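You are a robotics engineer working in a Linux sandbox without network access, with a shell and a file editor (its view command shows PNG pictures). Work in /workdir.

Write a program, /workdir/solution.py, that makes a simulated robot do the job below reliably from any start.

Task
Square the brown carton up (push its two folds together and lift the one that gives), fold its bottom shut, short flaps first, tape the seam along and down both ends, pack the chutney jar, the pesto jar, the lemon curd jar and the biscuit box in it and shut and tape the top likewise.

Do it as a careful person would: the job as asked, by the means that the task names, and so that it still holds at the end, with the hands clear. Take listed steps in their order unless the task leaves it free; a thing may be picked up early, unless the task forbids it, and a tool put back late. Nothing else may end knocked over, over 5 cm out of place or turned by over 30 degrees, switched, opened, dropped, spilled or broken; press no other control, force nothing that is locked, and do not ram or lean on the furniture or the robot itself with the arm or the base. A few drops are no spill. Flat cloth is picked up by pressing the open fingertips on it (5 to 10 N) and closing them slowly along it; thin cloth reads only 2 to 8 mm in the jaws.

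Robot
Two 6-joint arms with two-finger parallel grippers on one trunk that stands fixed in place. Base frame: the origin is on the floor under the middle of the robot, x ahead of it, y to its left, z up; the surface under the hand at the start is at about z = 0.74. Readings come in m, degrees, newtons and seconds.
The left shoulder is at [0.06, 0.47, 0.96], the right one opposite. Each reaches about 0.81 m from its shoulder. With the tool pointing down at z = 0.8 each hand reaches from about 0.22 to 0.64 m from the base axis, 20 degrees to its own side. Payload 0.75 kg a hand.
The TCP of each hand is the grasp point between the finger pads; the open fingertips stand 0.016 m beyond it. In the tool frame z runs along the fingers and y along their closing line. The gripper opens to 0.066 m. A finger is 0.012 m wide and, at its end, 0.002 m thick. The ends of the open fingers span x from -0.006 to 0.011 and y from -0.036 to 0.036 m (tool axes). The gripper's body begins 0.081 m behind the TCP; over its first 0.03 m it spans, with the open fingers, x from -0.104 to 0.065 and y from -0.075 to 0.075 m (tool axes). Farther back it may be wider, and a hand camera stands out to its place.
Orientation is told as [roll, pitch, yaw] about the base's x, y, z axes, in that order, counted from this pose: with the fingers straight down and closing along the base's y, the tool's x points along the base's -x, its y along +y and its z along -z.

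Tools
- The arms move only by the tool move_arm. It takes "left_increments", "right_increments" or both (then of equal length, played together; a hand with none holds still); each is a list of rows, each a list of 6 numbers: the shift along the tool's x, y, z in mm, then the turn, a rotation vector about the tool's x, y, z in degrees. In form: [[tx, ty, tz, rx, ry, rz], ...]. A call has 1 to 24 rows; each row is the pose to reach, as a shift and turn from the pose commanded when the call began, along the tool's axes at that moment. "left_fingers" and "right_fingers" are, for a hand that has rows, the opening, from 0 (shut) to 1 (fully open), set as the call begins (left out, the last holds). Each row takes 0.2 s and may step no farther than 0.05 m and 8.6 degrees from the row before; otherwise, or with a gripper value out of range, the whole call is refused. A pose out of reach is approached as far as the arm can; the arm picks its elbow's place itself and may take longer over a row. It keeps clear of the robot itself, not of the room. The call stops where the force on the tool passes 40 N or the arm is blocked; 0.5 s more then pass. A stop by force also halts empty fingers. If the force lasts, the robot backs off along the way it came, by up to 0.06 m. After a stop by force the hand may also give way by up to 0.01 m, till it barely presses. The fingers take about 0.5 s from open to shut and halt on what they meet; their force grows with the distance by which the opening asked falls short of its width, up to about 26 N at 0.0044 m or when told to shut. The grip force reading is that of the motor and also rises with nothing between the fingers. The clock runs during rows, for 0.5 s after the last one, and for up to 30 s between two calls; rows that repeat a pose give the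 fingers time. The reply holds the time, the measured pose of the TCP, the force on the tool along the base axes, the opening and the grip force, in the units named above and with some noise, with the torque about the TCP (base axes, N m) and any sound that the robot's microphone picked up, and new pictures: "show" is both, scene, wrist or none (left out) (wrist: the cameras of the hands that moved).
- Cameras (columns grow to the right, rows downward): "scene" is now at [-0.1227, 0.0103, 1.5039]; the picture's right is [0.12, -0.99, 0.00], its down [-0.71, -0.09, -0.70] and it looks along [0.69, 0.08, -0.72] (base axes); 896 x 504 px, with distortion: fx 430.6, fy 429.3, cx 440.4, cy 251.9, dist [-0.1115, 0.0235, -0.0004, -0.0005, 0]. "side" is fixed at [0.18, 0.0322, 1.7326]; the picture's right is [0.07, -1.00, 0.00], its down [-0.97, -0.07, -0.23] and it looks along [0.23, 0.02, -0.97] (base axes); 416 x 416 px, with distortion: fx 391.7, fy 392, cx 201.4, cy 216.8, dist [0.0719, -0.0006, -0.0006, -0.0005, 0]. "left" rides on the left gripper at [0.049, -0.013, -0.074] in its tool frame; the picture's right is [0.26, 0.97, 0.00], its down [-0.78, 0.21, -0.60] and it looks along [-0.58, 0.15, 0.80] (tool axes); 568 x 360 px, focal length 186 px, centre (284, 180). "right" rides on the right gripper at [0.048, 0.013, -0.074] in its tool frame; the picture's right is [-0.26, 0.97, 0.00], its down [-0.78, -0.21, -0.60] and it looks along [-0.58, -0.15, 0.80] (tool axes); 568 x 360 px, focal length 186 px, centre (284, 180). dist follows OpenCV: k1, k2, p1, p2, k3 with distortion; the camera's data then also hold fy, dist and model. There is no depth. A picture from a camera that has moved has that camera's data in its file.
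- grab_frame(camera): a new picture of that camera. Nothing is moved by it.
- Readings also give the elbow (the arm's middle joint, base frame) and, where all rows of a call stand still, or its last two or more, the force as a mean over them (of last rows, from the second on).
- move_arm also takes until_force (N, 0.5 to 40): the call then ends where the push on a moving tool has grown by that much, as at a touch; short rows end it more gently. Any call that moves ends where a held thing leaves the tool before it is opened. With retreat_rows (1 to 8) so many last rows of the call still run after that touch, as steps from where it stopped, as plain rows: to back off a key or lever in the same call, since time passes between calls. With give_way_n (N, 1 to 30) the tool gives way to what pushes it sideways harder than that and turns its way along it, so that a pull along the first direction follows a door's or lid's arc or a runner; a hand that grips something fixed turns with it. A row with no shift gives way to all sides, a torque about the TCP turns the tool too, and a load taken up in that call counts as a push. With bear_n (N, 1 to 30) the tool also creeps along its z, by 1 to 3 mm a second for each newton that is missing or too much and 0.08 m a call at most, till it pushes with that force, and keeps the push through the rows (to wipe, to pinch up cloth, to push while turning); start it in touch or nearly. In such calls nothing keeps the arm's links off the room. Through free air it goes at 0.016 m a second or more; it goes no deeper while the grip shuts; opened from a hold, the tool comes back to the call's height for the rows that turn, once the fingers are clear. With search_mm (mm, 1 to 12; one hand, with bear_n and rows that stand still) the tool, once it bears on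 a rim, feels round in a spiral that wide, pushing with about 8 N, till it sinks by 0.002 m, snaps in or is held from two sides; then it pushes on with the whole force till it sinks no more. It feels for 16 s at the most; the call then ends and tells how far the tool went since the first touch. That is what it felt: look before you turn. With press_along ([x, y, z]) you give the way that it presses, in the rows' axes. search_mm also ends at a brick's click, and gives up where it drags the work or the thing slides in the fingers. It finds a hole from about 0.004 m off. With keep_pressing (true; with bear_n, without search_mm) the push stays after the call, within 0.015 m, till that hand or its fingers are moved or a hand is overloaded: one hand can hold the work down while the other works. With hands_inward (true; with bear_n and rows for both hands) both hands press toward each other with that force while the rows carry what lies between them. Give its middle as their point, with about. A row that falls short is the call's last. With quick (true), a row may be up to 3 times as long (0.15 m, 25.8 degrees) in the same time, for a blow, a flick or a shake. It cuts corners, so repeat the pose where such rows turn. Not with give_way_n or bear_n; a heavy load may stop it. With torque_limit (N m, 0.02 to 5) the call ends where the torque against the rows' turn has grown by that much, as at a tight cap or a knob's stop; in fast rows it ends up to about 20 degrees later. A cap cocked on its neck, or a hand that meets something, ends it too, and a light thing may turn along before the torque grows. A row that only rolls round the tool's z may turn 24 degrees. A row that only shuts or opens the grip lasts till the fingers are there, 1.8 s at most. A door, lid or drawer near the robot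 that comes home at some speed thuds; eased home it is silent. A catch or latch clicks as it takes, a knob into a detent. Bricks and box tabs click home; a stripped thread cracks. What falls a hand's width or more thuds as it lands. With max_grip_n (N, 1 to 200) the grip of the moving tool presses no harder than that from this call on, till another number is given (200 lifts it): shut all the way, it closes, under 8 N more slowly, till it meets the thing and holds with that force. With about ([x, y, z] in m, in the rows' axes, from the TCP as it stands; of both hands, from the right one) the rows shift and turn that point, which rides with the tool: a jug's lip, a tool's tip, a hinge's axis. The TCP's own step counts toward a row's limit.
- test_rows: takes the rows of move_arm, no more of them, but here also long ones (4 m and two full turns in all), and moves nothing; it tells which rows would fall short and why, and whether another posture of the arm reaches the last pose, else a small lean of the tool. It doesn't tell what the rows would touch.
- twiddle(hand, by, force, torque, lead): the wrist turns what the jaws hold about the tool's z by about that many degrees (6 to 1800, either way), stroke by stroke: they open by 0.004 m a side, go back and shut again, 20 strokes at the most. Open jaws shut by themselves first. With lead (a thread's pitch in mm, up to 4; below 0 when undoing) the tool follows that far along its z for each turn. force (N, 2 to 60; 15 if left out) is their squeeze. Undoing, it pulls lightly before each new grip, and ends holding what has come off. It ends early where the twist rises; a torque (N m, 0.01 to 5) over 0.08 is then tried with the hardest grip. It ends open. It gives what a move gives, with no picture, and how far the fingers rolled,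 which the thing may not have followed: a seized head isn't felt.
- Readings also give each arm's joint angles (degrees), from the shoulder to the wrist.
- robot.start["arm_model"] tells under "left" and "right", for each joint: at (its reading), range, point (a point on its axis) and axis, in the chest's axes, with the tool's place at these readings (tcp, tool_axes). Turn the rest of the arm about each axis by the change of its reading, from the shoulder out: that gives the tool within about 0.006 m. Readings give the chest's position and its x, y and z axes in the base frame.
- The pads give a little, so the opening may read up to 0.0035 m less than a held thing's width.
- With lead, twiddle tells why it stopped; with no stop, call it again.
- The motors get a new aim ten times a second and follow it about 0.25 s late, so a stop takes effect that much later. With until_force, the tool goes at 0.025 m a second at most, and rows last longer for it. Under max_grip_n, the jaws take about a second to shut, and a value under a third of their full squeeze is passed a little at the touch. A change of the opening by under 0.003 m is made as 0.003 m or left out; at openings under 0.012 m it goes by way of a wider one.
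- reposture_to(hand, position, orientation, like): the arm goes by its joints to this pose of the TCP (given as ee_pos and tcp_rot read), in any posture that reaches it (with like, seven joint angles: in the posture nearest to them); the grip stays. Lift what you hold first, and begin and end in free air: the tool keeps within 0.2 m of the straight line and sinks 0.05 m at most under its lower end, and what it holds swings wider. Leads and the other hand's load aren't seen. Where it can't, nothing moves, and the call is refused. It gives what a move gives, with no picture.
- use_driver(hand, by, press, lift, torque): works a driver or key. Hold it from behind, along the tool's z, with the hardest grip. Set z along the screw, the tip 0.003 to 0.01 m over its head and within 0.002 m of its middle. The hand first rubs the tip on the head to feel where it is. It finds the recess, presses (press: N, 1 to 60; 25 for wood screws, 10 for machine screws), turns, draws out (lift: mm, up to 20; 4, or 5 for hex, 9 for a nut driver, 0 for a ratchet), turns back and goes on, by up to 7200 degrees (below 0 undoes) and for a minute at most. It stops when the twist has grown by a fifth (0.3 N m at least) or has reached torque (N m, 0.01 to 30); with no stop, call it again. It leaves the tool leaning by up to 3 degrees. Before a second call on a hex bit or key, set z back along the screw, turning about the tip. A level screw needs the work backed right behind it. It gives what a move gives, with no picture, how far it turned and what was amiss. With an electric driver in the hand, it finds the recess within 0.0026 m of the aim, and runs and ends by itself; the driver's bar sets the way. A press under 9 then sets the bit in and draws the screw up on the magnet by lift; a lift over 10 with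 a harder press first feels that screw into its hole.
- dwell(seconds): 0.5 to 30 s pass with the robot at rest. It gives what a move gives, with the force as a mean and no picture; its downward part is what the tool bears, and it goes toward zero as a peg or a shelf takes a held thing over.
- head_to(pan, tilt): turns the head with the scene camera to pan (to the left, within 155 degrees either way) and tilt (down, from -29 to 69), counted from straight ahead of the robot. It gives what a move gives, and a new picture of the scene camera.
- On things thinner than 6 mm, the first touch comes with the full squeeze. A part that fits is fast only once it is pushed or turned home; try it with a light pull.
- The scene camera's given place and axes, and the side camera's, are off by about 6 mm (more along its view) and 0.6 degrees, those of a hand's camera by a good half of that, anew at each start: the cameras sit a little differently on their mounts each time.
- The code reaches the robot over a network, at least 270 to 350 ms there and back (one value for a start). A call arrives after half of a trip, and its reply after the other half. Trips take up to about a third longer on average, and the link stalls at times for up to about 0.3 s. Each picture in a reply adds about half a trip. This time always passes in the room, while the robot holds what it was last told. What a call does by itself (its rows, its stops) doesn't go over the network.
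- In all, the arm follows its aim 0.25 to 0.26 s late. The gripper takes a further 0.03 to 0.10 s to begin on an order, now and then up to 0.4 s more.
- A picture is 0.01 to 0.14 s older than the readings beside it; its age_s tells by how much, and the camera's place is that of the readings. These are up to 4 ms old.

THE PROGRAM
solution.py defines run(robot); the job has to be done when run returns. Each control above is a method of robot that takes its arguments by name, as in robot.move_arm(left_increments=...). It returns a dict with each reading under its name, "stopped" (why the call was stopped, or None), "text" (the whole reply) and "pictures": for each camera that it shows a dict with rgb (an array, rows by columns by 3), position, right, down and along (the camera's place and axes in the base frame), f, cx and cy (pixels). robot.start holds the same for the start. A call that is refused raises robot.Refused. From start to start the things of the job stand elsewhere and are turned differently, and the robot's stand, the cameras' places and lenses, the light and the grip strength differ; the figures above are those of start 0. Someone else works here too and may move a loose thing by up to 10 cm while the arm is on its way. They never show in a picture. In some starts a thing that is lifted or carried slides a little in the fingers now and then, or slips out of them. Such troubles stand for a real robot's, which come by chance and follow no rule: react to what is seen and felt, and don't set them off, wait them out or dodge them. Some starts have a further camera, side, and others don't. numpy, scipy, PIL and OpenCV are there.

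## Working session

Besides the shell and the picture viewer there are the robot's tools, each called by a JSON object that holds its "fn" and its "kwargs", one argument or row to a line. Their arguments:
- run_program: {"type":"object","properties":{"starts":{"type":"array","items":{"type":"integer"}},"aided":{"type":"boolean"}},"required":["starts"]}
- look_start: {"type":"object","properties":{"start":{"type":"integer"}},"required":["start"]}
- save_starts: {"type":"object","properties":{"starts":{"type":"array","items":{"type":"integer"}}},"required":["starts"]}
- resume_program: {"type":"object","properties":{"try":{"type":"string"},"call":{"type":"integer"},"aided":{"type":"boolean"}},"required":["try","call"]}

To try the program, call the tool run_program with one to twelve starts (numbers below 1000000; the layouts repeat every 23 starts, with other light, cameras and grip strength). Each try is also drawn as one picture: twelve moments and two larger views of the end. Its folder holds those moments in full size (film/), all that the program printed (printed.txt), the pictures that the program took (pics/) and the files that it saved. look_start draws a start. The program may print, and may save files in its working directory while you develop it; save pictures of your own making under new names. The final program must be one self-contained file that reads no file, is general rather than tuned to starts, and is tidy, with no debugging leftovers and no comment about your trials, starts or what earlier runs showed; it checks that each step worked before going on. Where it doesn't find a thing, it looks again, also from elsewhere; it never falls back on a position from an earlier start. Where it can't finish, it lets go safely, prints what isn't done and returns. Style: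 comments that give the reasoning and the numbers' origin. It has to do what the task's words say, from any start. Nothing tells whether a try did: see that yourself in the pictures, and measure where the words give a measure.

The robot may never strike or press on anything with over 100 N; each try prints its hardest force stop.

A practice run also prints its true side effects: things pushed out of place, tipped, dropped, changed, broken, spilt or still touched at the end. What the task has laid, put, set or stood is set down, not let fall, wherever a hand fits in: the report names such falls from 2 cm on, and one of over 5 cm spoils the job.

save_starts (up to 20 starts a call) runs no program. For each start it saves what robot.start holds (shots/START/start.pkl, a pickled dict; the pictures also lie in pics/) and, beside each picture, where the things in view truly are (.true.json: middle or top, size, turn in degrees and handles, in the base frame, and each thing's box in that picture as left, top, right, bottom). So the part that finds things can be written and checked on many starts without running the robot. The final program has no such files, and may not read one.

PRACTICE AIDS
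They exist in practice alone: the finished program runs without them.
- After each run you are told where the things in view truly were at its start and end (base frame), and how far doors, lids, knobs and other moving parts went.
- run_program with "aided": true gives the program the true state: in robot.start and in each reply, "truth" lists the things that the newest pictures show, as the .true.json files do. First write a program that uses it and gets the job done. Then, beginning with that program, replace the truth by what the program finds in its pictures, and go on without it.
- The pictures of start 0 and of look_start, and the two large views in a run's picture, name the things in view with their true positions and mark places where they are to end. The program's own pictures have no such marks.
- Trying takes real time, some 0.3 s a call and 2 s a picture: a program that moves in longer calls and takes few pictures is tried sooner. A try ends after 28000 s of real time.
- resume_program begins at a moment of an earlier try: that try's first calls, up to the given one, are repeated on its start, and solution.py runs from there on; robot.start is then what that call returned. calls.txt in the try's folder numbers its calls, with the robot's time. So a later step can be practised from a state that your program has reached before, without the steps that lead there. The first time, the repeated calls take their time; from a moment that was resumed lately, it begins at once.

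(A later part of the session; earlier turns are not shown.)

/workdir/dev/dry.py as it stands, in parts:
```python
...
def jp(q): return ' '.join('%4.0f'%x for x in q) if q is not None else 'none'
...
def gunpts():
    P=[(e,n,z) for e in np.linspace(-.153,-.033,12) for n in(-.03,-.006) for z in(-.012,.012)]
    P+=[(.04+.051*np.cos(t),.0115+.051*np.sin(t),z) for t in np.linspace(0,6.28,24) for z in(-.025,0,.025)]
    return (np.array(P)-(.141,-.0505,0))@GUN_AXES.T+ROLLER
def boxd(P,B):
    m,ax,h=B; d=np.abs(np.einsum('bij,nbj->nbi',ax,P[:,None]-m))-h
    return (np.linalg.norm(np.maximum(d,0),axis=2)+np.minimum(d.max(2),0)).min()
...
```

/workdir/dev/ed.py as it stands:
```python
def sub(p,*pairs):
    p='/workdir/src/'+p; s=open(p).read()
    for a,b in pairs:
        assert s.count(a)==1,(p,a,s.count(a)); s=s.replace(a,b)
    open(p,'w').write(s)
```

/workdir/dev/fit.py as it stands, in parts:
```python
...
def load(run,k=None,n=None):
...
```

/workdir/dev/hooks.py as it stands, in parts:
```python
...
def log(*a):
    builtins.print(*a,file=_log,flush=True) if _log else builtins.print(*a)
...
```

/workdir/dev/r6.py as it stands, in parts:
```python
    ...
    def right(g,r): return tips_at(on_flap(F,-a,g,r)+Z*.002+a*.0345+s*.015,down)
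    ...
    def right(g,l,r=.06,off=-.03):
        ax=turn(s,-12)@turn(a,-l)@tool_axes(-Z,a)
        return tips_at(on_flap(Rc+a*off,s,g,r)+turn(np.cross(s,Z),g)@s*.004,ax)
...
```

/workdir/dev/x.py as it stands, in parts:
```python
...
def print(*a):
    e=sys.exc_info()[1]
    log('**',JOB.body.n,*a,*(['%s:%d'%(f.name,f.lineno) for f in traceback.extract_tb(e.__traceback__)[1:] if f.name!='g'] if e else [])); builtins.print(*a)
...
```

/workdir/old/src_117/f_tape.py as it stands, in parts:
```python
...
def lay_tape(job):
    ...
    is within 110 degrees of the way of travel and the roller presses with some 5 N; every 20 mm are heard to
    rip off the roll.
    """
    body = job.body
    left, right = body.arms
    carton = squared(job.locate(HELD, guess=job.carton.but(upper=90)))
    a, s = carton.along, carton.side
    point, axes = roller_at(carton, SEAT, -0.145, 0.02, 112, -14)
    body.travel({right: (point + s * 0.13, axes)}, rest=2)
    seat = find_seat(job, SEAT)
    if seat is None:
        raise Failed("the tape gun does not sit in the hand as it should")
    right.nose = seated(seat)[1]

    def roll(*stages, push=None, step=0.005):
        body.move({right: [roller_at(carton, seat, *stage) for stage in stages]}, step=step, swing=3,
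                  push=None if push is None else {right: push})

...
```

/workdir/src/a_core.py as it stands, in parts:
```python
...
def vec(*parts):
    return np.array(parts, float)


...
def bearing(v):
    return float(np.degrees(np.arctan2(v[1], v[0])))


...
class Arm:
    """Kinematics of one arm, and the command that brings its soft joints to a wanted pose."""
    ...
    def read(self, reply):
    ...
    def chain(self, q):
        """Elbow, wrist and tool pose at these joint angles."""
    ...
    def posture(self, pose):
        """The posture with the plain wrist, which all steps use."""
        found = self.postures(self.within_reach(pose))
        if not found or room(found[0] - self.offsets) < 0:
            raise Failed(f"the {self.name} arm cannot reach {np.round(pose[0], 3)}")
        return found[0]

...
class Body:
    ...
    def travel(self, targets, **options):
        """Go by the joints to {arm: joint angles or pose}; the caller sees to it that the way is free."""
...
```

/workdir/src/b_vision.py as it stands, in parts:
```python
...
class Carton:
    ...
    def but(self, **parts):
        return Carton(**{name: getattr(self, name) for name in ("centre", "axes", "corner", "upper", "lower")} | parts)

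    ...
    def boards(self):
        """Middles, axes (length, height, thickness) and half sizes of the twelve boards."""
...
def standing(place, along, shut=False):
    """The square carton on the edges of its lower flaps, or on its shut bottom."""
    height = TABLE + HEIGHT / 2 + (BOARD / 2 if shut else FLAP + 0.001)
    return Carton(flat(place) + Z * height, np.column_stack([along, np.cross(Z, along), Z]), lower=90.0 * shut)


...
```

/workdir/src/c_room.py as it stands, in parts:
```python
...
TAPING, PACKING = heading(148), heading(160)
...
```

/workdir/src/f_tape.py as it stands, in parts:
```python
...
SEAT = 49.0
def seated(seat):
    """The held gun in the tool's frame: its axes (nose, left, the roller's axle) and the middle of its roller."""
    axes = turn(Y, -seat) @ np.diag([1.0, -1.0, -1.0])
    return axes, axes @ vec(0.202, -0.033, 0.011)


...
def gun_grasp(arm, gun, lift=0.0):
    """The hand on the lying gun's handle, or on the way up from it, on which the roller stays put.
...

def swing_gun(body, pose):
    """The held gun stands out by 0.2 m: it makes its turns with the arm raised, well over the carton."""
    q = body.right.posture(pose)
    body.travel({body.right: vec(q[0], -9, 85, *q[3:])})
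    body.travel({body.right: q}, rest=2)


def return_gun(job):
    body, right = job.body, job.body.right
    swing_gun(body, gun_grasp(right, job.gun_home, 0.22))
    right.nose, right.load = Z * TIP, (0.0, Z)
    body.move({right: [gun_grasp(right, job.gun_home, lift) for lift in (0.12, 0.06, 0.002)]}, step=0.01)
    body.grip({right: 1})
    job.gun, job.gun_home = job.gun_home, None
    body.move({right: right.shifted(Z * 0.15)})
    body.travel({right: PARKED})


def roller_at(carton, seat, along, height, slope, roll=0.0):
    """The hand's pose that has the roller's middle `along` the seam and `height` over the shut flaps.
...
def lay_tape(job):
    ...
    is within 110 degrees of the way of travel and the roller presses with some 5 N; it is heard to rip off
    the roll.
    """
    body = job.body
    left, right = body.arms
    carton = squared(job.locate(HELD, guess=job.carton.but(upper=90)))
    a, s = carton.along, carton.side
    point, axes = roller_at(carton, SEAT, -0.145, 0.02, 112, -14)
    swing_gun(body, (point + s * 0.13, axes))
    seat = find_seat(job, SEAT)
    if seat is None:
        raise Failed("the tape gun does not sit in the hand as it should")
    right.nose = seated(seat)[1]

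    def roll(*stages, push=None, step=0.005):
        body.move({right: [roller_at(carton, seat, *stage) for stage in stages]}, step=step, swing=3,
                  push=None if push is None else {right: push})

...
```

```bash
cd /workdir && CROP=380,120,896,460 SC=1.3 COLS=2 python3 dev/pic.py 127_start154:416,418 127_start157:480,481 && python3 - <<'E'
exec(open('dev/view.py').read())
import glob
for r in sorted(glob.glob('runs/1[0-2]*_start*')):
    r=r[5:]
    try: L=open('runs/%s/log.txt'%r).read()
    except: continue
    try: h=pickle.load(open('/workdir/runs/%s/hist.pkl'%r,'rb'))
    except: continue
    if 'left the tool' not in open('runs/%s/trace.txt'%r).read() and 'left the tool' not in L: continue
    print(r)
    last=None
    for k in h:
        try: T=pickle.loads(h[k])['T']
        except Exception as e: continue
        g=T.get('red tape gun')
        if g:
            s=(np.round(g['centre'],2).tolist(),round(g['yaw']/10),round(g['tilt']/10))
            if s!=last: print('   ',k,np.round(g['centre'],3),round(g['yaw']),round(g['tilt']))
            last=s
E
```

```text
(1340, 884)
103_start31
    square_up [ 0.484 -0.516  0.769] 23 0
    lay_tape [ 0.521 -0.498  0.955] 24 41
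    let_go [ 0.306 -0.475  0.789] 69 90
122_start78
    square_up [ 0.516 -0.56   0.769] 0 0
    lay_tape [ 0.549 -0.561  0.95 ] 0 43
    let_go [ 0.46  -0.382  1.187] 65 113
    fold_flaps' [ 0.604 -0.381  0.769] 125 0
    lay_tape' [ 0.585 -0.352  0.942] 114 48
    let_go' [ 0.457 -0.16   1.059] 148 89
    check_tape [ 0.524 -0.561  0.769] -1 0
    lay_tape'' [ 0.553 -0.564  0.941] -1 46
    let_go'' [ 0.458 -0.373  1.183] 68 115
    check_tape' [ 0.606 -0.401  0.769] 172 0
123_start57
    get_ready [ 0.468 -0.591  0.769] 21 0
    lay_tape [ 0.5  -0.58  0.95] 21 43
    let_go [ 0.473 -0.369  1.188] 60 116
    fold_flaps' [ 0.505 -0.368  0.769] 148 0
    lay_tape' [ 0.475 -0.352  0.95 ] 149 43
    let_go' [ 0.431 -0.152  1.061] 145 90
    check_tape [ 0.473 -0.592  0.769] 21 0
    lay_tape'' [ 0.508 -0.578  0.95 ] 21 43
    check_tape' [ 0.476 -0.593  0.769] 20 0
124_start122
    square_up [ 0.492 -0.503  0.769] -7 0
    lay_tape [ 0.524 -0.508  0.952] -2 42
    let_go [ 0.496 -0.179  1.068] -26 90
    fold_flaps' [ 0.497 -0.498  0.769] -2 0
    lay_tape' [ 0.497 -0.565  0.951] -11 42
    let_go' [ 0.218 -0.002  1.07 ] -27 73
    let_go'' [ 0.503 -0.497  0.769] -1 0
124_start124
    square_up [ 0.516 -0.56   0.769] 0 0
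    lay_tape [ 0.552 -0.56   0.952] 0 42
    check_tape [ 0.518 -0.562  0.769] 0 0
    lay_tape' [ 0.558 -0.573  0.952] -1 42
    check_tape' [ 0.517 -0.561  0.769] -1 0
125_start122
    square_up [ 0.492 -0.503  0.769] -7 0
    lay_tape [ 0.524 -0.508  0.952] -2 42
    let_go [ 0.496 -0.179  1.068] -26 90
    fold_flaps' [ 0.497 -0.498  0.769] -2 0
    lay_tape' [ 0.497 -0.565  0.951] -11 42
    let_go' [ 0.218 -0.002  1.07 ] -27 73
    let_go'' [ 0.503 -0.497  0.769] -1 0
    end [ 0.491 -0.499  0.769] -2 0
    take_gun'' [ 0.492 -0.503  0.769] -7 0
    lay_tape'' [ 0.53  -0.514  0.953] -3 42
    check_tape [ 0.491 -0.499  0.769] -2 0
127_start135
    square_up [ 0.549 -0.48   0.769] 3 0
    lay_tape [ 0.584 -0.474  0.952] 5 42
    check_tape [ 0.552 -0.477  0.769] 4 0
    lay_tape' [ 0.586 -0.473  0.952] 5 43
    check_tape' [ 0.559 -0.475  0.769] 5 0
127_start154
    square_up [ 0.487 -0.469  0.769] 12 0
    lay_tape [ 0.524 -0.46   0.951] 13 42
    let_go [ 0.338 -0.331  0.767] 76 176
127_start157
    get_ready [ 0.545 -0.486  0.769] 3 0
    lay_tape [ 0.58  -0.484  0.955] 4 42
    check_tape [ 0.553 -0.484  0.769] 4 0
    lay_tape' [ 0.589 -0.48   0.95 ] 5 42
    let_go' [ 0.467 -0.391  1.044] 113 105
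    check_tape'' [ 0.587 -0.371  0.769] 160 0
127_start31
    square_up [ 0.484 -0.516  0.769] 23 0
    lay_tape [ 0.518 -0.501  0.95 ] 23 42
    let_go [ 0.457 -0.362  1.183] 69 111
    fold_flaps' [ 0.509 -0.279  0.769] -179 0
    lay_tape' [ 0.474 -0.278  0.945] -179 43
    check_tape [ 0.491 -0.513  0.769] 23 0
    lay_tape'' [ 0.526 -0.497  0.952] 24 42
    check_tape' [ 0.494 -0.512  0.769] 23 0
127_start57
    get_ready [ 0.468 -0.591  0.769] 21 0
    lay_tape [ 0.501 -0.579  0.949] 21 43
    check_tape [ 0.47  -0.591  0.769] 20 0
    lay_tape' [ 0.509 -0.583  0.949] 25 43
    check_tape' [ 0.471 -0.592  0.769] 20 0
127_start78
    square_up [ 0.516 -0.56   0.769] 0 0
    lay_tape [ 0.55  -0.561  0.95 ] 0 43
    check_tape [ 0.52  -0.561  0.769] -1 0
    lay_tape' [ 0.555 -0.565  0.949] -2 42
    check_tape' [ 0.522 -0.564  0.769] -1 0
```

View /workdir/v/m.png

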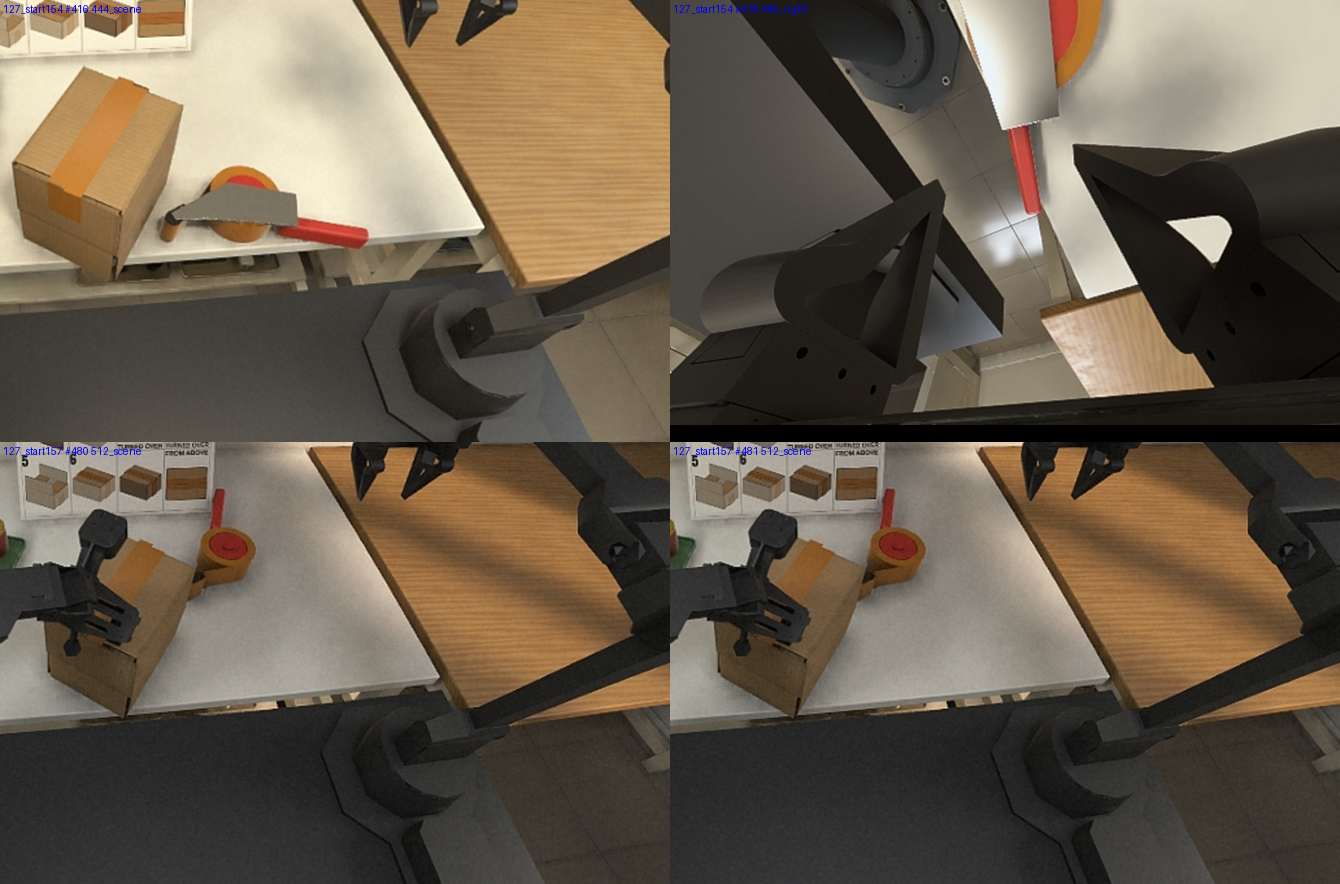

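```bash
cd /workdir && cat dev/dry.py | head -80; cat dev/w.py; cat mk.sh; sed -n 1,200p dev/hooks.py 2>/dev/null | head -90; ls dev
```

```text
"""dry.py LAYOUT step,step,... : play steps offline with perfect tracking and perfect guesses"""
import glob,os,sys
for f in sorted(glob.glob('/workdir/src/*.py')): exec(compile(open(f).read(),f,'exec'))
exec(open('/workdir/dev/hooks.py').read())
from scipy.spatial import cKDTree
np.set_printoptions(precision=3,suppress=True,linewidth=200)
def jp(q): return ' '.join('%4.0f'%x for x in q) if q is not None else 'none'
def _box(x,y,z,d=.012):
    g=[np.linspace(a,b,int(abs(b-a)/d)+2) for a,b in(x,y,z)]; P=np.stack(np.meshgrid(*g,indexing='ij'),-1).reshape(-1,3)
    return P[np.any([np.isclose(P[:,i],e) for i,r in enumerate((x,y,z)) for e in r],0)]
def handpts(arm): return np.vstack([_box((-.023,.023),(-.075,.075),(-.111,-.081)),_box((-.104,-.04),(-.022,.022),(-.13,-.085)),_box((.037,.065),(.013*arm.sign-.013,.013*arm.sign+.013),(-.088,-.06)),_box((-.035,.035),(-.035,.035),(-.22,-.111))])
def fingerpts(g):
    P=[]
    for z in np.linspace(.016,-.081,12):
        t=(.016-z)/.075; w=.002+.03*min(t*1.2,1); x=.006+.014*min(t,1)
        P+=[(i,sg*(g/2+j),z) for sg in(1,-1) for i in(-x,0,x) for j in np.linspace(0,w,4)]
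    return np.array(P)
def gunpts():
    P=[(e,n,z) for e in np.linspace(-.153,-.033,12) for n in(-.03,-.006) for z in(-.012,.012)]
    P+=[(.04+.051*np.cos(t),.0115+.051*np.sin(t),z) for t in np.linspace(0,6.28,24) for z in(-.025,0,.025)]
    return (np.array(P)-(.141,-.0505,0))@GUN_AXES.T+ROLLER
def boxd(P,B):
    m,ax,h=B; d=np.abs(np.einsum('bij,nbj->nbi',ax,P[:,None]-m))-h
    return (np.linalg.norm(np.maximum(d,0),axis=2)+np.minimum(d.max(2),0)).min()
def mom(R,q):
    e,w,(t,ax)=R.chain(q); u=unit(flat(w-R.shoulder)); x=lambda v:(v-R.shoulder)@u
    return .79*x(e)*.7+.74*x(e+(w-e)*.63)+.9*x(w+ax[:,2]*.09)+R.load[0]/10*x(t+ax@R.load[1])
VERBOSE=False; SEATED=float(os.environ.get('SEAT',49))
class FakeBody(_Body):
    def __init__(s,job):
        s.job=job; s.left,s.right=s.arms=Arm('left'),Arm('right'); s.T={}; s.heard=type('H',(),dict(clear=lambda *a:0,count=lambda *a:9,__contains__=lambda *a:True))(); s.n=0; s.time=0; s.tr={a:[] for a in s.arms}; s.open={a:.066 for a in s.arms}; s.HP={a:handpts(a) for a in s.arms}
        for a in s.arms:
            a.joints=a.told_joints=PARKED; a.told=a.pose=a.chain(a.joints)[2]; a.gap=.0035; a.force=np.zeros(3); a.lose_command()
            def aim(pose,a=a,f=Arm.aim):
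                q0=a.goal_joints; r=f(a,pose); s.tr[a].append((a.goal_joints,np.abs(a.goal_joints-q0).max())); return r
            a.aim=aim
    def reposture(s,a,q): a.joints=a.told_joints=q; a.told=a.pose=a.chain(q)[2]; a.lose_command(); a.lost=False
    def send(s,rows,fingers=None,**o):
        for a,f in (fingers or {}).items(): s.open[a]=.066*f; a.gap=.022 if 'gun' in where() else getattr(s,'width',.0035) if f==0 else .066*f
        n=max(len(s.tr[a]) for a in s.arms); cl={a:{} for a in s.arms}; hh=9; s.time+=n*.2+1; s.n+=1; j=s.job; ob=j.obstacles() if where().split(':')[0] not in('take_thing','put_in','bring_nearer') else np.vstack([posts([],0,0)]+[t.posts() for t in sorted([t for t in j.things if t not in j.packed],key=lambda t:np.linalg.norm(t.top-s.left.shoulder))[1:]]); B=j.carton.boards()
        for i in range(n):
            PP=[]
            for a in s.arms:
                p,R=a.chain(s.tr[a][min(i,len(s.tr[a])-1)][0] if s.tr[a] else a.goal_joints)[2]
                P=p+s.HP[a]@R.T; gun=a.nose[0]>.05
                if gun: P=np.vstack([P,p+gunpts()@R.T])
                PP.append(np.vstack([P,p+fingerpts(s.open[a])@R.T]))
                if s.tr[a]:
                    for k,v in dict(box=boxd(P[::2],B),plat=np.maximum(P[:,0]-.2,P[:,2]-.825).min(),obst=distance(P[::2],ob),table=P[:,2].min()-.74).items(): cl[a][k]=min(v,cl[a].get(k,9))
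            hh=min(hh,cKDTree(PP[0]).query(PP[1])[0].min())
        for a in rows:
            a.pose=(a.goal[0]-a.push*.0007*(a.nose[0]>.05),a.goal[1]); a.joints=a.told_joints=a.goal_joints; a.sent=rows[a][-1]; t=s.tr[a]; s.tr[a]=[]
            if not t: continue
            w=min(room(q) for q,_ in t),min(abs(q[4]) for q,_ in t),max(d for _,d in t),min(np.hypot(*(a.chain(q)[1]-a.shoulder)[:2]) for q,_ in t)
            sp=max(np.linalg.norm(a.chain(q)[1]-a.shoulder) for q,_ in t); mo=max(mom(a,q) for q,_ in t); bad=mo>float(os.environ.get('MO',1.03)) or (sp>float(os.environ.get('SP',9))) or w[0]<6 or w[1]<20 or w[2]>17 or w[3]<.135 or hh<.012 or min(cl[a].values())<float(os.environ.get('BAD',.008))
            if (bad or VERBOSE) and len(t)>1: print(where(),a.name[0],jp(a.joints),ii(a.tips,1000),'room %.0f q5 %.0f step %.0f rad %.2f'%w,'sp %.0f m%.2f'%(sp*1000,mo),'hh %.3f'%hh if hh<.03 else '',*['%s %.3f'%kv for kv in cl[a].items() if kv[1]<float(os.environ.get('CL',.02))])
    def call(s,*a,**k): return dict(text='',stopped=None)
    def feel(s,ways,reach,*a,**k): s.move({a:a.shifted(w*reach*.4) for a,w in ways.items()}); return list(ways)
class FakeJob(_Job):
    def __init__(s,layout):
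        s.body=FakeBody(s); s.eyes=type('E',(),dict(look=lambda *a:None))(); globals()['find_gun']=lambda *a:s.gun
        s.edge,s.tray,s.gun,fl,s.sq=pickle.load(open('/workdir/v/layouts.pkl','rb'))[layout]; s.carton=lying(*fl); s.packed=[]; s.gun_home=s.carried=None; s.passes=0; s.aloft=()
        import json; T={}
        for f in glob.glob('/workdir/shots/%d/pics/*.true.json'%layout):
            d=json.load(open(f)); T.update({t['name']:t for t in d['things']})
        s.things=[Thing(flat(t['centre'])+Z*t['foot_top_z'][1],None if 'jar' in n else heading(t['yaw']+90)) for n,t in T.items() if 'jar' in n or 'biscuit' in n]
        globals()['things_in']=lambda job,v,around,half:[t for t in s.things if t not in s.packed and np.abs(t.top-around)[:2].max()<half]
        globals()['taped']=lambda *a:True; globals()['find_seat']=lambda job,c:SEATED; globals()['check_hold']=globals()['check_shut']=lambda *a:None
    def locate(s,doubt,*hands,guess=None,**k): s.carton=guess or s.carton; return s.carton
    def survey(s): pass
    def seek_gun(s): pass
    def peek(s,*a): pass
    def mark(s,*a): pass
def play(job,*steps):
    for st in steps:
        try: st(job); print('== %s done t %.0f'%(st.__name__,job.body.time))
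        except Failed as e: print('FAILED',e,*['%s:%d'%(f.name,f.lineno) for f in traceback.extract_tb(e.__traceback__)[1:]]); return
WATCH=('lay_tape',)
#!/bin/bash
cd /workdir; cat src/*.py dev/hooks.py "$@" > solution.py; python3 -m py_compile solution.py

# ======================= development hooks =======================
import builtins,pickle,os,glob,sys,traceback,time as _time
np.set_printoptions(precision=4, suppress=True, linewidth=200)
_log=open('log.txt','a') if os.path.exists('.link') else None
def log(*a):
    builtins.print(*a,file=_log,flush=True) if _log else builtins.print(*a)
A=vec
def ii(v,k=1): return '('+' '.join('%.0f'%(x*k) for x in v)+')'
def true_carton(T,top=False):
    g=lambda n:T.get('brown carton '+n)
    c=T['brown carton']; new=c.get('at',0)
    fresh=lambda n:g(n) is not None and g(n).get('at',0)>=new-3
    w=[n for n in('left wall','back wall','right wall') if fresh(n)] or ['left wall']
    up=unit(A(*g(w[0])['axis'])); corner=g(w[0])['now']; corner=180-corner if w[0]=='back wall' else corner
    for n,sg in(('back bottom',1),('front top',1),('back top',-1),('front bottom',-1)):
        if fresh(n+' flap'): a=A(*g(n+' flap')['axis'])*sg; break
    else: a=heading(c['yaw'])
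    a=unit(a-(a@up)*up); ax=np.column_stack([a,np.cross(up,a),up])
    ang=lambda e:[(g(n+' '+e+' flap') or {}).get('now',0) for n in('right','left','back','front')]
    C=Carton(np.zeros(3),ax,corner,ang('bottom'),ang('top')); C.centre=A(*c['centre'])-C.wall(LEFT)[0]
    if top or (top is None and up[2]<-.5):
        C=Carton(C.centre,ax*(-1,1,-1),180-corner,C.lower[[1,0,2,3]],C.upper[[1,0,2,3]])
    return C
def cstr(C): return '%s yaw %.0f tilt %.0f c%.0f u%s'%(ii(C.centre,1000),bearing(C.along),np.degrees(np.arccos(min(1,abs(C.up[2])))),C.corner,ii(C.upper))+(' l'+ii(C.lower) if np.abs(C.lower).max()>4 and np.abs(C.lower-90).max()>4 else '')
_Body=Body
class Body(_Body):
    def __init__(s,robot):
        _Body.__init__(s,robot); s.n=0; s.T={}; s.time=0; s.note(robot.start)
    def note(s,r):
        for t in r.get('truth') or []: s.T[t['name']]=dict(t,at=s.n)
        s.time=r.get('time_s',s.time)
        if r.get('stopped'): log('STOPPED',s.n,r['stopped'][:110],where())
        ex=[l for l in r['text'].split('\n') if l and not l.startswith(('left_','right_','chest','head pan','time_s','taken','left joints allow','right joints allow','stops so far','stopped in'))]
        if ex: log('  [%d]'%s.n,' | '.join(ex)[:200])
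    def call(s,name,**k):
        r=_Body.call(s,name,**k); s.n+=1; s.note(r)
        if name=='move_arm': _trace.write('%d %s %s\n'%(s.n,where(),' '.join('%s%s lag%s F%s g%.1f q5 %.0f'%(a.name[0],ii(a.pose[0]+a.pose[1]@a.nose,1000),ii(a.lag,1000),ii(a.force),a.gap*1000,a.joints[4]) for a in s.arms if a.name+'_increments' in k))); _trace.flush()
        if name=='move_arm' and s.T and where().split(':')[0] in WATCH:
            w=where(); s.call('grab_frame',camera='scene'); o='      T '+cstr(true_carton(s.T,None)).replace('tilt 0 ','').split(' l(')[0] if 'brown carton' in s.T else ''
            if s.right.nose[0]>.05: o+=gun_truth(s)
            _trace.write(o+'\n')
        return r
WATCH=()
def gun_truth(b):
    t=b.T.get('red tape gun'); R=b.right
    if not t or t['at']<b.n-1 or not t.get('handles'): return ' gun?'
    c=A(*t['centre']); h=A(*t['handles'][0]); Gm=R.pose[1]@GUN_AXES
    d0=Gm@unit(A(.093,.018,0)); d=unit(c-h); ax=np.cross(d0,d); Gt=turn(ax,np.degrees(np.arcsin(np.linalg.norm(ax))))@Gm
    r=c+Gt@A(.141,-.0505,0); C=true_carton(b.T,None); F=squared(C).axes; top=C.centre+Z*(HEIGHT/2+BOARD/2)
    r0=R.pose[0]+R.pose[1]@ROLLER; rg=R.goal[0]+R.goal[1]@ROLLER; phi=lambda G:np.degrees(np.arctan2(-G[2,0],-G[:,0]@F[:,0]))
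    if not hasattr(b,'shift'): b.shift=b.job.carton.centre-C.centre
    r0=r0-b.shift; rg=rg-b.shift; dt=R.pose[1].T@d
    return ' | roller%s read%s goal%s phi %.0f %.0f %.0f tool%s seat %.1f %.1f'%(ii((r-top)@F,1000),ii((r0-top)@F,1000),ii((rg-top)@F,1000),phi(Gt),phi(Gm),phi(R.goal[1]@GUN_AXES),ii((r-r0)@R.pose[1]@GUN_AXES,1000),np.degrees(np.arctan2(dt[2],dt[0])),np.degrees(np.arcsin(dt[1])))
_trace=open('trace.txt' if _log else os.devnull,'a')
def where():
    f=sys._getframe(2)
    while f and f.f_code.co_name in('call','send','move','place','settle','grip','travel','feel','note','locate','look','fit','reposture','peek','roll','bend','push_short_flaps','push_flap'): f=f.f_back
    return '%s:%d'%(f.f_code.co_name,f.f_lineno) if f else ''
_Eyes=Eyes
class Eyes(_Eyes):
    def look(s,camera='scene'):
        v=_Eyes.look(s,camera); v.n=s.body.n; return v
    def fit(s,carton,doubt,views,*a,**k):
        before=pickle.dumps((carton.__dict__,doubt,[(v.n,v.camera,v.joints) for v in views],s.errors,a,k))
        r=_Eyes.fit(s,carton,doubt,views,*a,**k); s.shares=r[1]; s.fits=getattr(s,'fits',0)+1
        with open('fits.pkl' if _log else os.devnull,'ab') as f: pickle.dump((s.body.n,before,s.body.T),f)
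        return r
_Job=Job
class Job(_Job):
    def __init__(s,robot):
        _Job.__init__(s,robot); s.hist={}; s.body.job=s
    def locate(s,*a,**k):
        s.eyes.fits=0
        try: C=_Job.locate(s,*a,**k)
        except Failed: s.compare(None); raise
        s.body.__dict__.pop('shift',0); s.compare(C); return C
    def compare(s,C):
        b=s.body; o='#%d %s sh%s%s'%(b.n,where(),ii(s.eyes.shares,100),' x%d'%s.eyes.fits if s.eyes.fits>1 else '')
        if 'brown carton' in b.T:
            t=true_carton(b.T,None); o+=' T '+cstr(t)
            if C: o+=' | d%s r%s c%.0f u%s'%(ii(C.centre-t.centre,1000),ii(rotvec(C.axes@t.axes.T)),C.corner-t.corner,ii(C.upper-t.upper))
        elif C: o+=' E '+cstr(C)
        log(o)
    def peek(s,tag=''):
        """the truth alone"""
        b=s.body
        if b.T: b.call('grab_frame',camera='scene')
        if 'brown carton' in b.T: log('#%d %s %s T %s'%(b.n,where(),tag,cstr(true_carton(b.T,None))))
    def mark(s,tag):
an1.py
an10.py
an11.py
an12.py
an13.py
an14.py
an15.py
an16.py
an17.py
an18.py
an19.py
an2.py
an20.py
an21.py
an22.py
an23.py
an3.py
an4.py
an5.py
an6.py
an7.py
an8.py
an9.py
b1.py
cal.py
cam.py
dry.py
e1.py
e10.py
e11.py
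e12.py
e13.py
e14.py
e15.py
e2.py
e3.py
e4.py
e5.py
e6.py
e7.py
e8.py
e9.py
ed.py
fit.py
ft.py
gun0.py
hooks.py
lay.py
lib.py
mom.py
mont.py
mv.py
p1.py
p1r.py
p2.py
p3.py
p4.py
pack.py
pic.py
plan.py
q1.py
q2.py
q3.py
q4.py
q5.py
q6.py
q7.py
q8.py
q9.py
r1.py
r2.py
r3.py
r4.py
r5.py
r6.py
r7.py
r8.py
s1.py
t.py
t1.py
t10.py
t11.py
t12.py
t2.py
t3.py
t4.py
t5.py
t6.py
t7.py
t8.py
t9.py
u1.py
u2.py
u3.py
u4.py
u5.py
u6.py
view.py
vis.py
w.py
x.py
zone.py
```

```bash
cd /workdir && sed -n 90,140p dev/hooks.py; cat dev/t1.py; cat > /tmp/c.py <<'E'
exec(open('/workdir/dev/dry.py').read())
L=pickle.load(open('/workdir/v/layouts.pkl','rb'))
R=Arm('right')
for l in range(23):
    edge,tray,gun,fl,sq=L[l]
    q0=R.posture(gun_grasp(R,gun,.22))
    o=''
    for cx,low in((.365,0),(.34,90)):
        C=standing(vec(max(cx,edge+.07),-.1,0),TAPING,shut=bool(low)).but(upper=90)
        p,ax=roller_at(C,SEAT,-.145,.02,112,-14); q1=R.posture((p+C.side*.13,ax))
        def path(qs):
            return [a+(b-a)*t for a,b in zip(qs,qs[1:]) for t in np.linspace(0,1,20)]
        def info(qs):
            P=[R.chain(q)[2] for q in path(qs)]
            G=np.array([p+np.vstack([gunpts(),[seated(SEAT)[1]]])@a.T for p,a in P]); com=np.array([p+a@seated(SEAT)[1]/2 for p,a in P])
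            return 'zmin %.2f com %.2f x %.2f..%.2f box %.3f'%(G[...,2].min(),com[:,2].max(),G[...,0].min(),G[...,0].max(),min(boxd(g,C.boards()) for g in G))
        o+=' | '+(jp(q1) if not low else '')+' '+info([q0,q1])
    print(l,'%.2f'%edge,np.round(gun[0][:2],2),'%3.0f'%bearing(gun[1]),jp(q0),o)
E
python3 /tmp/c.py
```

```text
    def mark(s,tag):
        b=s.body; own={k:(v.__dict__ if isinstance(v,_Carton) else [t.__dict__ for t in v] if k=='packed' else None if k=='carried' else () if k=='aloft' else v) for k,v in s.__dict__.items() if k not in('body','eyes','hist')}
        s.hist[tag]=pickle.dumps(dict(n=b.n,T=b.T,own=own,errors=s.eyes.errors,left=b.left.__dict__,right=b.right.__dict__))
        if _log: pickle.dump(s.hist,open('hist.pkl','wb'))
        log('== %s call %d t %.0f'%(tag,b.n,b.time))
    def restore(s,run,tag):
        b=s.body; s.hist=pickle.load(open(glob.glob('/workdir/runs/%s/hist.pkl'%run)[0],'rb')); st=pickle.loads(s.hist[tag])
        b.n=st['n']; b.T=st['T']; s.eyes.errors=st['errors']; s.__dict__.update(st['own'])
        if s.carton: s.carton=Carton(*[s.carton[k] for k in('centre','axes','corner','upper','lower')])
        s.packed=[Thing(t['top'],t['way']) for t in s.packed]
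        for a in b.arms: a.__dict__.update(st[a.name])
_Carton=Carton
def dev(robot,steps,resume=None):
    """resume=(run, name of the step to begin with)"""
    job=Job(robot); names=[s.__name__ for s in steps]; names=[n+"'"*names[:i].count(n) for i,n in enumerate(names)]
    if resume: job.restore(*resume)
    try:
        for name,step in list(zip(names,steps))[names.index(resume[1]) if resume else 0:]:
            job.mark(name); step(job)
        job.mark('end'); job.peek('end')
    except Exception as e:
        log('FAILED',job.body.n,repr(e),*['%s:%d'%(f.name,f.lineno) for f in traceback.extract_tb(e.__traceback__)[1:]]); job.peek('failed')
    job.body.call('head_to',pan=150,tilt=-25)
    return job

_take_gun=take_gun
def take_gun(job):
    global GUN_AXES,ROLLER
    GUN_AXES,ROLLER=seated(SEAT); _take_gun(job); b=job.body
    if b.T:
        b.call('grab_frame',camera='right'); b.call('grab_frame',camera='scene'); log('#%d gun'%(b.n-1),gun_truth(b)[-40:],'gap %.1f'%(b.right.gap*1000))
GUN_AXES,ROLLER=seated(SEAT)
_find_seat=find_seat
def find_seat(job,seat):
    global GUN_AXES,ROLLER
    b=job.body; r=_find_seat(job,seat)
    log('#%d seat %s dz %s'%(b.n,r and round(r,1),r and round((seat-r)*3.5)),gun_truth(b)[-40:] if b.T else '')
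    if r: GUN_AXES,ROLLER=seated(r)
    return r
def taped(view,start,along,across,length,f=taped):
    c=view.strip(start,along,across,length); c=c.reshape(-1,20,141,3)[:,6:14].mean(1); a=abs(np.arange(141)-70)
    log('  tape #%d'%view.n,ii(np.linalg.norm(c[:,(a>=8)&(a<=18)].mean(1)-c[:,(a>=30)&(a<=42)].mean(1),axis=1),100)); return f(view,start,along,across,length)
exec(open('/workdir/dev/dry.py').read())
for l in map(int,sys.argv[2:]):
    print('######',l); j=FakeJob(l); w=sys.argv[1]
    if 'q' in w: play(j,square_up)
    j.carton=standing(j.free_place(0.365, -0.09, TAPING, 0.08, 0.03)+vec(float(os.environ.get('DX',0)),float(os.environ.get('DY',0)),0),heading(float(os.environ.get('YAW',148))))
    if 'b' in w: play(j,seal)
    j.carton=j.carton.but(upper=90)
    if 'f' in w: play(j,turn_over,spread_flaps)
    j.carton=standing(j.free_place(0.34, -0.055+max(0,j.edge-.28), PACKING, 0.06, 0.015),PACKING,True).but(upper=-26)
    if 'p' in w: play(j,pack)
    if 't' in w: play(j,seal)
0 0.23 [ 0.51 -0.5 ] -14   -3   16   83   -2   73 -168  |  -10    8   88   59   84  -69 zmin 0.83 com 1.02 x 0.42..0.67 box 0.072 |  zmin 0.79 com 0.95 x 0.39..0.67 box 0.072
1 0.25 [ 0.46 -0.51] -10   -5    5   98   -1   69 -172  |  -10    8   88   59   84  -69 zmin 0.83 com 1.02 x 0.39..0.61 box 0.072 |  zmin 0.79 com 0.95 x 0.39..0.61 box 0.072
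2 0.25 [ 0.5  -0.51]   5   -5   14   86    2   72  169  |  -10    8   88   59   84  -69 zmin 0.86 com 1.02 x 0.38..0.67 box 0.061 |  zmin 0.86 com 0.96 x 0.35..0.67 box 0.072
3 0.26 [ 0.56 -0.61]   3  -16   31   59    3   82  161  |  -10    8   88   59   84  -69 zmin 0.86 com 1.02 x 0.40..0.74 box 0.072 |  zmin 0.86 com 0.97 x 0.37..0.73 box 0.072
4 0.26 [ 0.45 -0.52]  -2   -8    5   98    1   69  172  |  -10    8   88   59   84  -69 zmin 0.86 com 1.02 x 0.36..0.63 box 0.061 |  zmin 0.86 com 0.96 x 0.33..0.62 box 0.072
5 0.23 [ 0.38 -0.44]  -8    6   -7  113   -2   67 -165  |  -10    8   88   59   84  -69 zmin 0.83 com 1.02 x 0.32..0.55 box 0.072 |  zmin 0.79 com 0.95 x 0.32..0.55 box 0.072
6 0.31 [ 0.58 -0.51]  18   -6   30   60    3   82  156  |   -9   10   85   59   84  -68 zmin 0.86 com 1.02 x 0.40..0.75 box 0.066 |  zmin 0.86 com 0.97 x 0.39..0.75 box 0.072
7 0.30 [ 0.47 -0.51]  -9   -5    8   95   -1   70 -171  |  -10    9   88   59   84  -69 zmin 0.83 com 1.02 x 0.41..0.63 box 0.072 |  zmin 0.79 com 0.95 x 0.41..0.63 box 0.072
8 0.25 [ 0.47 -0.54]  23  -11   10   92    5   71  145  |  -10    8   88   59   84  -69 zmin 0.86 com 1.02 x 0.37..0.64 box 0.061 |  zmin 0.86 com 0.96 x 0.34..0.64 box 0.072
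9 0.28 [ 0.47 -0.56]  -1  -13   10   91    2   71  167  |  -10    8   88   59   84  -69 zmin 0.86 com 1.02 x 0.38..0.65 box 0.068 |  zmin 0.86 com 0.96 x 0.35..0.65 box 0.072
10 0.29 [ 0.59 -0.6 ] -14  -14   36   51   -1   85 -171  |  -10    8   88   59   84  -69 zmin 0.84 com 1.02 x 0.42..0.74 box 0.072 |  zmin 0.80 com 0.95 x 0.41..0.74 box 0.072
11 0.22 [ 0.45 -0.6 ]  21  -21    8   94    6   72  136  |  -10    8   88   59   84  -69 zmin 0.86 com 1.02 x 0.37..0.62 box 0.072 |  zmin 0.86 com 0.96 x 0.35..0.62 box 0.072
12 0.25 [ 0.48 -0.53] -23   -8   11   90   -2   71 -165  |  -10    8   88   59   84  -69 zmin 0.83 com 1.02 x 0.42..0.64 box 0.072 |  zmin 0.79 com 0.95 x 0.39..0.64 box 0.072
13 0.24 [ 0.49 -0.51] -17   -5   12   89   -2   71 -168  |  -10    8   88   59   84  -69 zmin 0.83 com 1.02 x 0.42..0.64 box 0.072 |  zmin 0.79 com 0.95 x 0.39..0.64 box 0.072
14 0.25 [ 0.51 -0.5 ] -10   -4   15   85   -1   72 -172  |  -10    8   88   59   84  -69 zmin 0.83 com 1.02 x 0.42..0.67 box 0.072 |  zmin 0.79 com 0.95 x 0.39..0.67 box 0.072
15 0.29 [ 0.46 -0.51]  -2   -6    5   98    1   69  172  |  -10    8   88   59   84  -69 zmin 0.86 com 1.02 x 0.36..0.63 box 0.060 |  zmin 0.86 com 0.96 x 0.35..0.63 box 0.072
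16 0.30 [ 0.47 -0.49]  12   -3    7   95    2   70  165  |  -10    9   88   59   84  -69 zmin 0.86 com 1.02 x 0.36..0.64 box 0.055 |  zmin 0.86 com 0.96 x 0.35..0.64 box 0.071
17 0.26 [ 0.46 -0.51]   8   -7    6   98    2   69  165  |  -10    8   88   59   84  -69 zmin 0.86 com 1.02 x 0.36..0.63 box 0.059 |  zmin 0.86 com 0.96 x 0.33..0.63 box 0.072
18 0.30 [ 0.52 -0.62]  14  -19   23   73    4   78  146  |   -9   10   86   59   84  -68 zmin 0.86 com 1.02 x 0.40..0.69 box 0.072 |  zmin 0.86 com 0.96 x 0.39..0.69 box 0.072
19 0.24 [ 0.52 -0.5 ]   2   -4   17   82    1   73  171  |  -10    8   88   59   84  -69 zmin 0.86 com 1.02 x 0.38..0.69 box 0.062 |  zmin 0.86 com 0.97 x 0.35..0.69 box 0.072
20 0.26 [ 0.53 -0.49]   1   -2   20   77    1   75  172  |  -10    8   88   59   84  -69 zmin 0.86 com 1.02 x 0.38..0.71 box 0.062 |  zmin 0.86 com 0.97 x 0.35..0.71 box 0.071
21 0.24 [ 0.49 -0.45]  25    2   11   90    3   71  156  |  -10    8   88   59   84  -69 zmin 0.86 com 1.02 x 0.37..0.65 box 0.051 |  zmin 0.86 com 0.96 x 0.34..0.65 box 0.070
22 0.24 [ 0.5  -0.48]   6   -1   13   87    1   72  172  |  -10    8   88   59   84  -69 zmin 0.86 com 1.02 x 0.37..0.67 box 0.059 |  zmin 0.86 com 0.97 x 0.34..0.67 box 0.071
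```

```bash
cd /workdir && python3 - <<'E'
exec(open('/workdir/dev/ed.py').read())
sub('f_tape.py',
('''def swing_gun(body, pose):
    """The held gun stands out by 0.2 m: it makes its turns with the arm raised, well over the carton."""
    q = body.right.posture(pose)
    body.travel({body.right: vec(q[0], -9, 85, *q[3:])})
    body.travel({body.right: q}, rest=2)


''',''),
('    swing_gun(body, gun_grasp(right, job.gun_home, 0.22))\n','    body.travel({right: gun_grasp(right, job.gun_home, 0.22)}, rest=2)\n'),
('    swing_gun(body, (point + s * 0.13, axes))\n','    body.travel({right: (point + s * 0.13, axes)}, rest=2)\n'))
E
grep -n swing_gun src/*.py dev/x.py dev/hooks.py; sed -i "s/if 'b' in w: play(j,seal)/if 'b' in w: play(j,fold_flaps,take_gun,lay_tape,return_gun)/; s/if 't' in w: play(j,seal)/if 't' in w: j.carton=standing(j.free_place(0.34,-0.12,TAPING,0.065,0.03),TAPING,True); play(j,fold_flaps,take_gun,lay_tape,return_gun)/" dev/t1.py; BAD=.06 CL=.06 python3 dev/t1.py bt 0 3 5 6 10 11 21 | grep -E '###|FAIL|return_gun:|lay_tape:(9[0-9]|10[0-9]) ' | cut -c1-170 | head -70
```

```text
###### 0
return_gun:74 r   -2   30  109   -3   34 -165 (487 -492 752) room 7 q5 34 step 2 rad 0.40 sp 487 m0.75  obst 0.042
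return_gun:74 r   -2   30  109   -3   34 -165 (487 -492 752) room 7 q5 34 step 2 rad 0.40 sp 487 m0.75  obst 0.042
###### 3
return_gun:72 r  -16   31   59    3   82  161 (576 -610 970) room 14 q5 82 step 3 rad 0.29 sp 553 m0.99  box 0.024
return_gun:74 r  -18   39   90    4   43  157 (536 -612 752) room 14 q5 43 step 2 rad 0.47 sp 549 m0.88  obst 0.042
return_gun:74 r  -18   39   90    4   43  157 (536 -612 752) room 14 q5 43 step 2 rad 0.47 sp 549 m0.88  obst 0.042
###### 5
return_gun:74 r    8   15  138   -7   19 -157 (357 -434 752) room 10 q5 19 step 2 rad 0.27 sp 376 m0.49  plat 0.035 obst 0.042
return_gun:77 r    8   -9  129   -3   52 -162 (357 -434 902) room 13 q5 26 step 7 rad 0.27 sp 312 m0.47  plat 0.043
return_gun:74 r    8   15  138   -7   19 -157 (357 -434 752) room 10 q5 19 step 2 rad 0.27 sp 376 m0.49  plat 0.035 obst 0.042
return_gun:77 r    8   -9  129   -3   52 -162 (357 -434 902) room 13 q5 26 step 7 rad 0.27 sp 312 m0.47  plat 0.043
###### 6
return_gun:72 r   -6   30   60    3   82  156 (590 -509 970) room 19 q5 82 step 4 rad 0.29 sp 551 m0.99  box 0.013
return_gun:74 r   -7   39   90    5   44  151 (552 -522 752) room 19 q5 44 step 2 rad 0.47 sp 547 m0.88  obst 0.042
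return_gun:74 r   -7   39   90    5   44  151 (552 -522 752) room 19 q5 44 step 2 rad 0.47 sp 547 m0.88  obst 0.042
###### 10
return_gun:72 r  -14   36   51   -1   85 -171 (598 -605 970) room 4 q5 85 step 6 rad 0.27 sp 570 m1.04 
return_gun:74 r  -14   42   85   -2   46 -170 (559 -595 752) room 4 q5 46 step 2 rad 0.48 sp 567 m0.92  obst 0.042
return_gun:77 r  -14   28   77   -1   67 -171 (559 -595 902) room 4 q5 49 step 5 rad 0.48 sp 509 m0.87 
return_gun:72 r  -14   36   51   -1   85 -171 (598 -605 970) room 4 q5 85 step 6 rad 0.28 sp 570 m1.04 
return_gun:74 r  -14   42   85   -2   46 -170 (559 -595 752) room 4 q5 46 step 2 rad 0.48 sp 567 m0.92  obst 0.042
return_gun:77 r  -14   28   77   -1   67 -171 (559 -595 902) room 4 q5 49 step 5 rad 0.48 sp 509 m0.87 
###### 11
return_gun:72 r  -21    8   94    6   72  136 (457 -598 970) room 30 q5 72 step 3 rad 0.29 sp 483 m0.73  box 0.037
return_gun:74 r  -25   26  117   11   32  125 (420 -613 752) room 39 q5 32 step 2 rad 0.37 sp 449 m0.66  obst 0.042
return_gun:72 r  -21    8   94    6   72  136 (457 -598 970) room 34 q5 72 step 3 rad 0.28 sp 454 m0.73  box 0.056
return_gun:74 r  -25   26  117   11   32  125 (420 -613 752) room 39 q5 32 step 2 rad 0.37 sp 449 m0.66  obst 0.042
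###### 21
return_gun:72 r    2   11   90    3   71  156 (498 -443 970) room 19 q5 71 step 4 rad 0.29 sp 483 m0.77  box -0.001
return_gun:74 r   -0   27  115    7   31  149 (462 -460 752) room 19 q5 31 step 2 rad 0.37 sp 463 m0.69  obst 0.042
return_gun:72 r    2   11   90    3   71  156 (498 -443 970) room 19 q5 71 step 3 rad 0.28 sp 468 m0.77  box 0.041
return_gun:74 r   -0   27  115    7   31  149 (462 -460 752) room 19 q5 31 step 2 rad 0.37 sp 463 m0.69  obst 0.042
```

```bash
cd /workdir && python3 - <<'E'
exec(open('/workdir/dev/ed.py').read())
sub('f_tape.py',
('    body.travel({right: gun_grasp(right, job.gun_home, 0.22)}, rest=2)\n',
'''    q = right.posture(gun_grasp(right, job.gun_home, 0.22))
    body.travel({right: vec(q[0], *right.goal_joints[1:])})  # the gun stands out by 0.2 m: it turns far from the carton
    body.travel({right: q}, rest=2)
'''))
s=open('dev/dry.py').read()
if 'own=' not in s:
    s=s.replace("table=P[:,2].min()-.74).items()","table=P[:,2].min()-.74,own=np.linalg.norm((P-a.shoulder)[:,:2],axis=1).min()-.08).items()")
    open('dev/dry.py','w').write(s)
E
BAD=.06 CL=.06 python3 dev/t1.py bt 0 3 5 6 10 11 21 4 16| grep -E '###|FAIL|return_gun:7[34]|lay_tape:12[0-9] ' | cut -c1-170 | head -70; grep -n "point + s \* 0.13" src/f_tape.py
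```

```text
###### 0
lay_tape:124 r  -13    8  103   60   80  -83 (470 -377 1029) room 9 q5 73 step 3 rad 0.38 sp 490 m0.83  obst 0.046
###### 3
###### 5
lay_tape:124 r  -13    8  103   60   80  -83 (470 -377 1029) room 13 q5 67 step 3 rad 0.31 sp 421 m0.67  obst 0.046
###### 6
###### 10
return_gun:74 r  -14   36   51   -1   85 -171 (598 -605 970) room 4 q5 85 step 6 rad 0.27 sp 570 m1.04 
lay_tape:124 r  -13   10  101   60   80  -83 (481 -377 1029) room 7 q5 80 step 3 rad 0.39 sp 568 m1.03  obst 0.055
return_gun:74 r  -14   36   51   -1   85 -171 (598 -605 970) room 4 q5 85 step 6 rad 0.28 sp 570 m1.04 
###### 11
###### 21
###### 4
return_gun:74 r   -8    5   98    1   69  172 (464 -522 970) room 3 q5 69 step 6 rad 0.29 sp 482 m0.70 
return_gun:74 r   -8    5   98    1   69  172 (464 -522 970) room 3 q5 69 step 6 rad 0.28 sp 439 m0.70 
###### 16
124:    body.travel({right: (point + s * 0.13, axes)}, rest=2)
```

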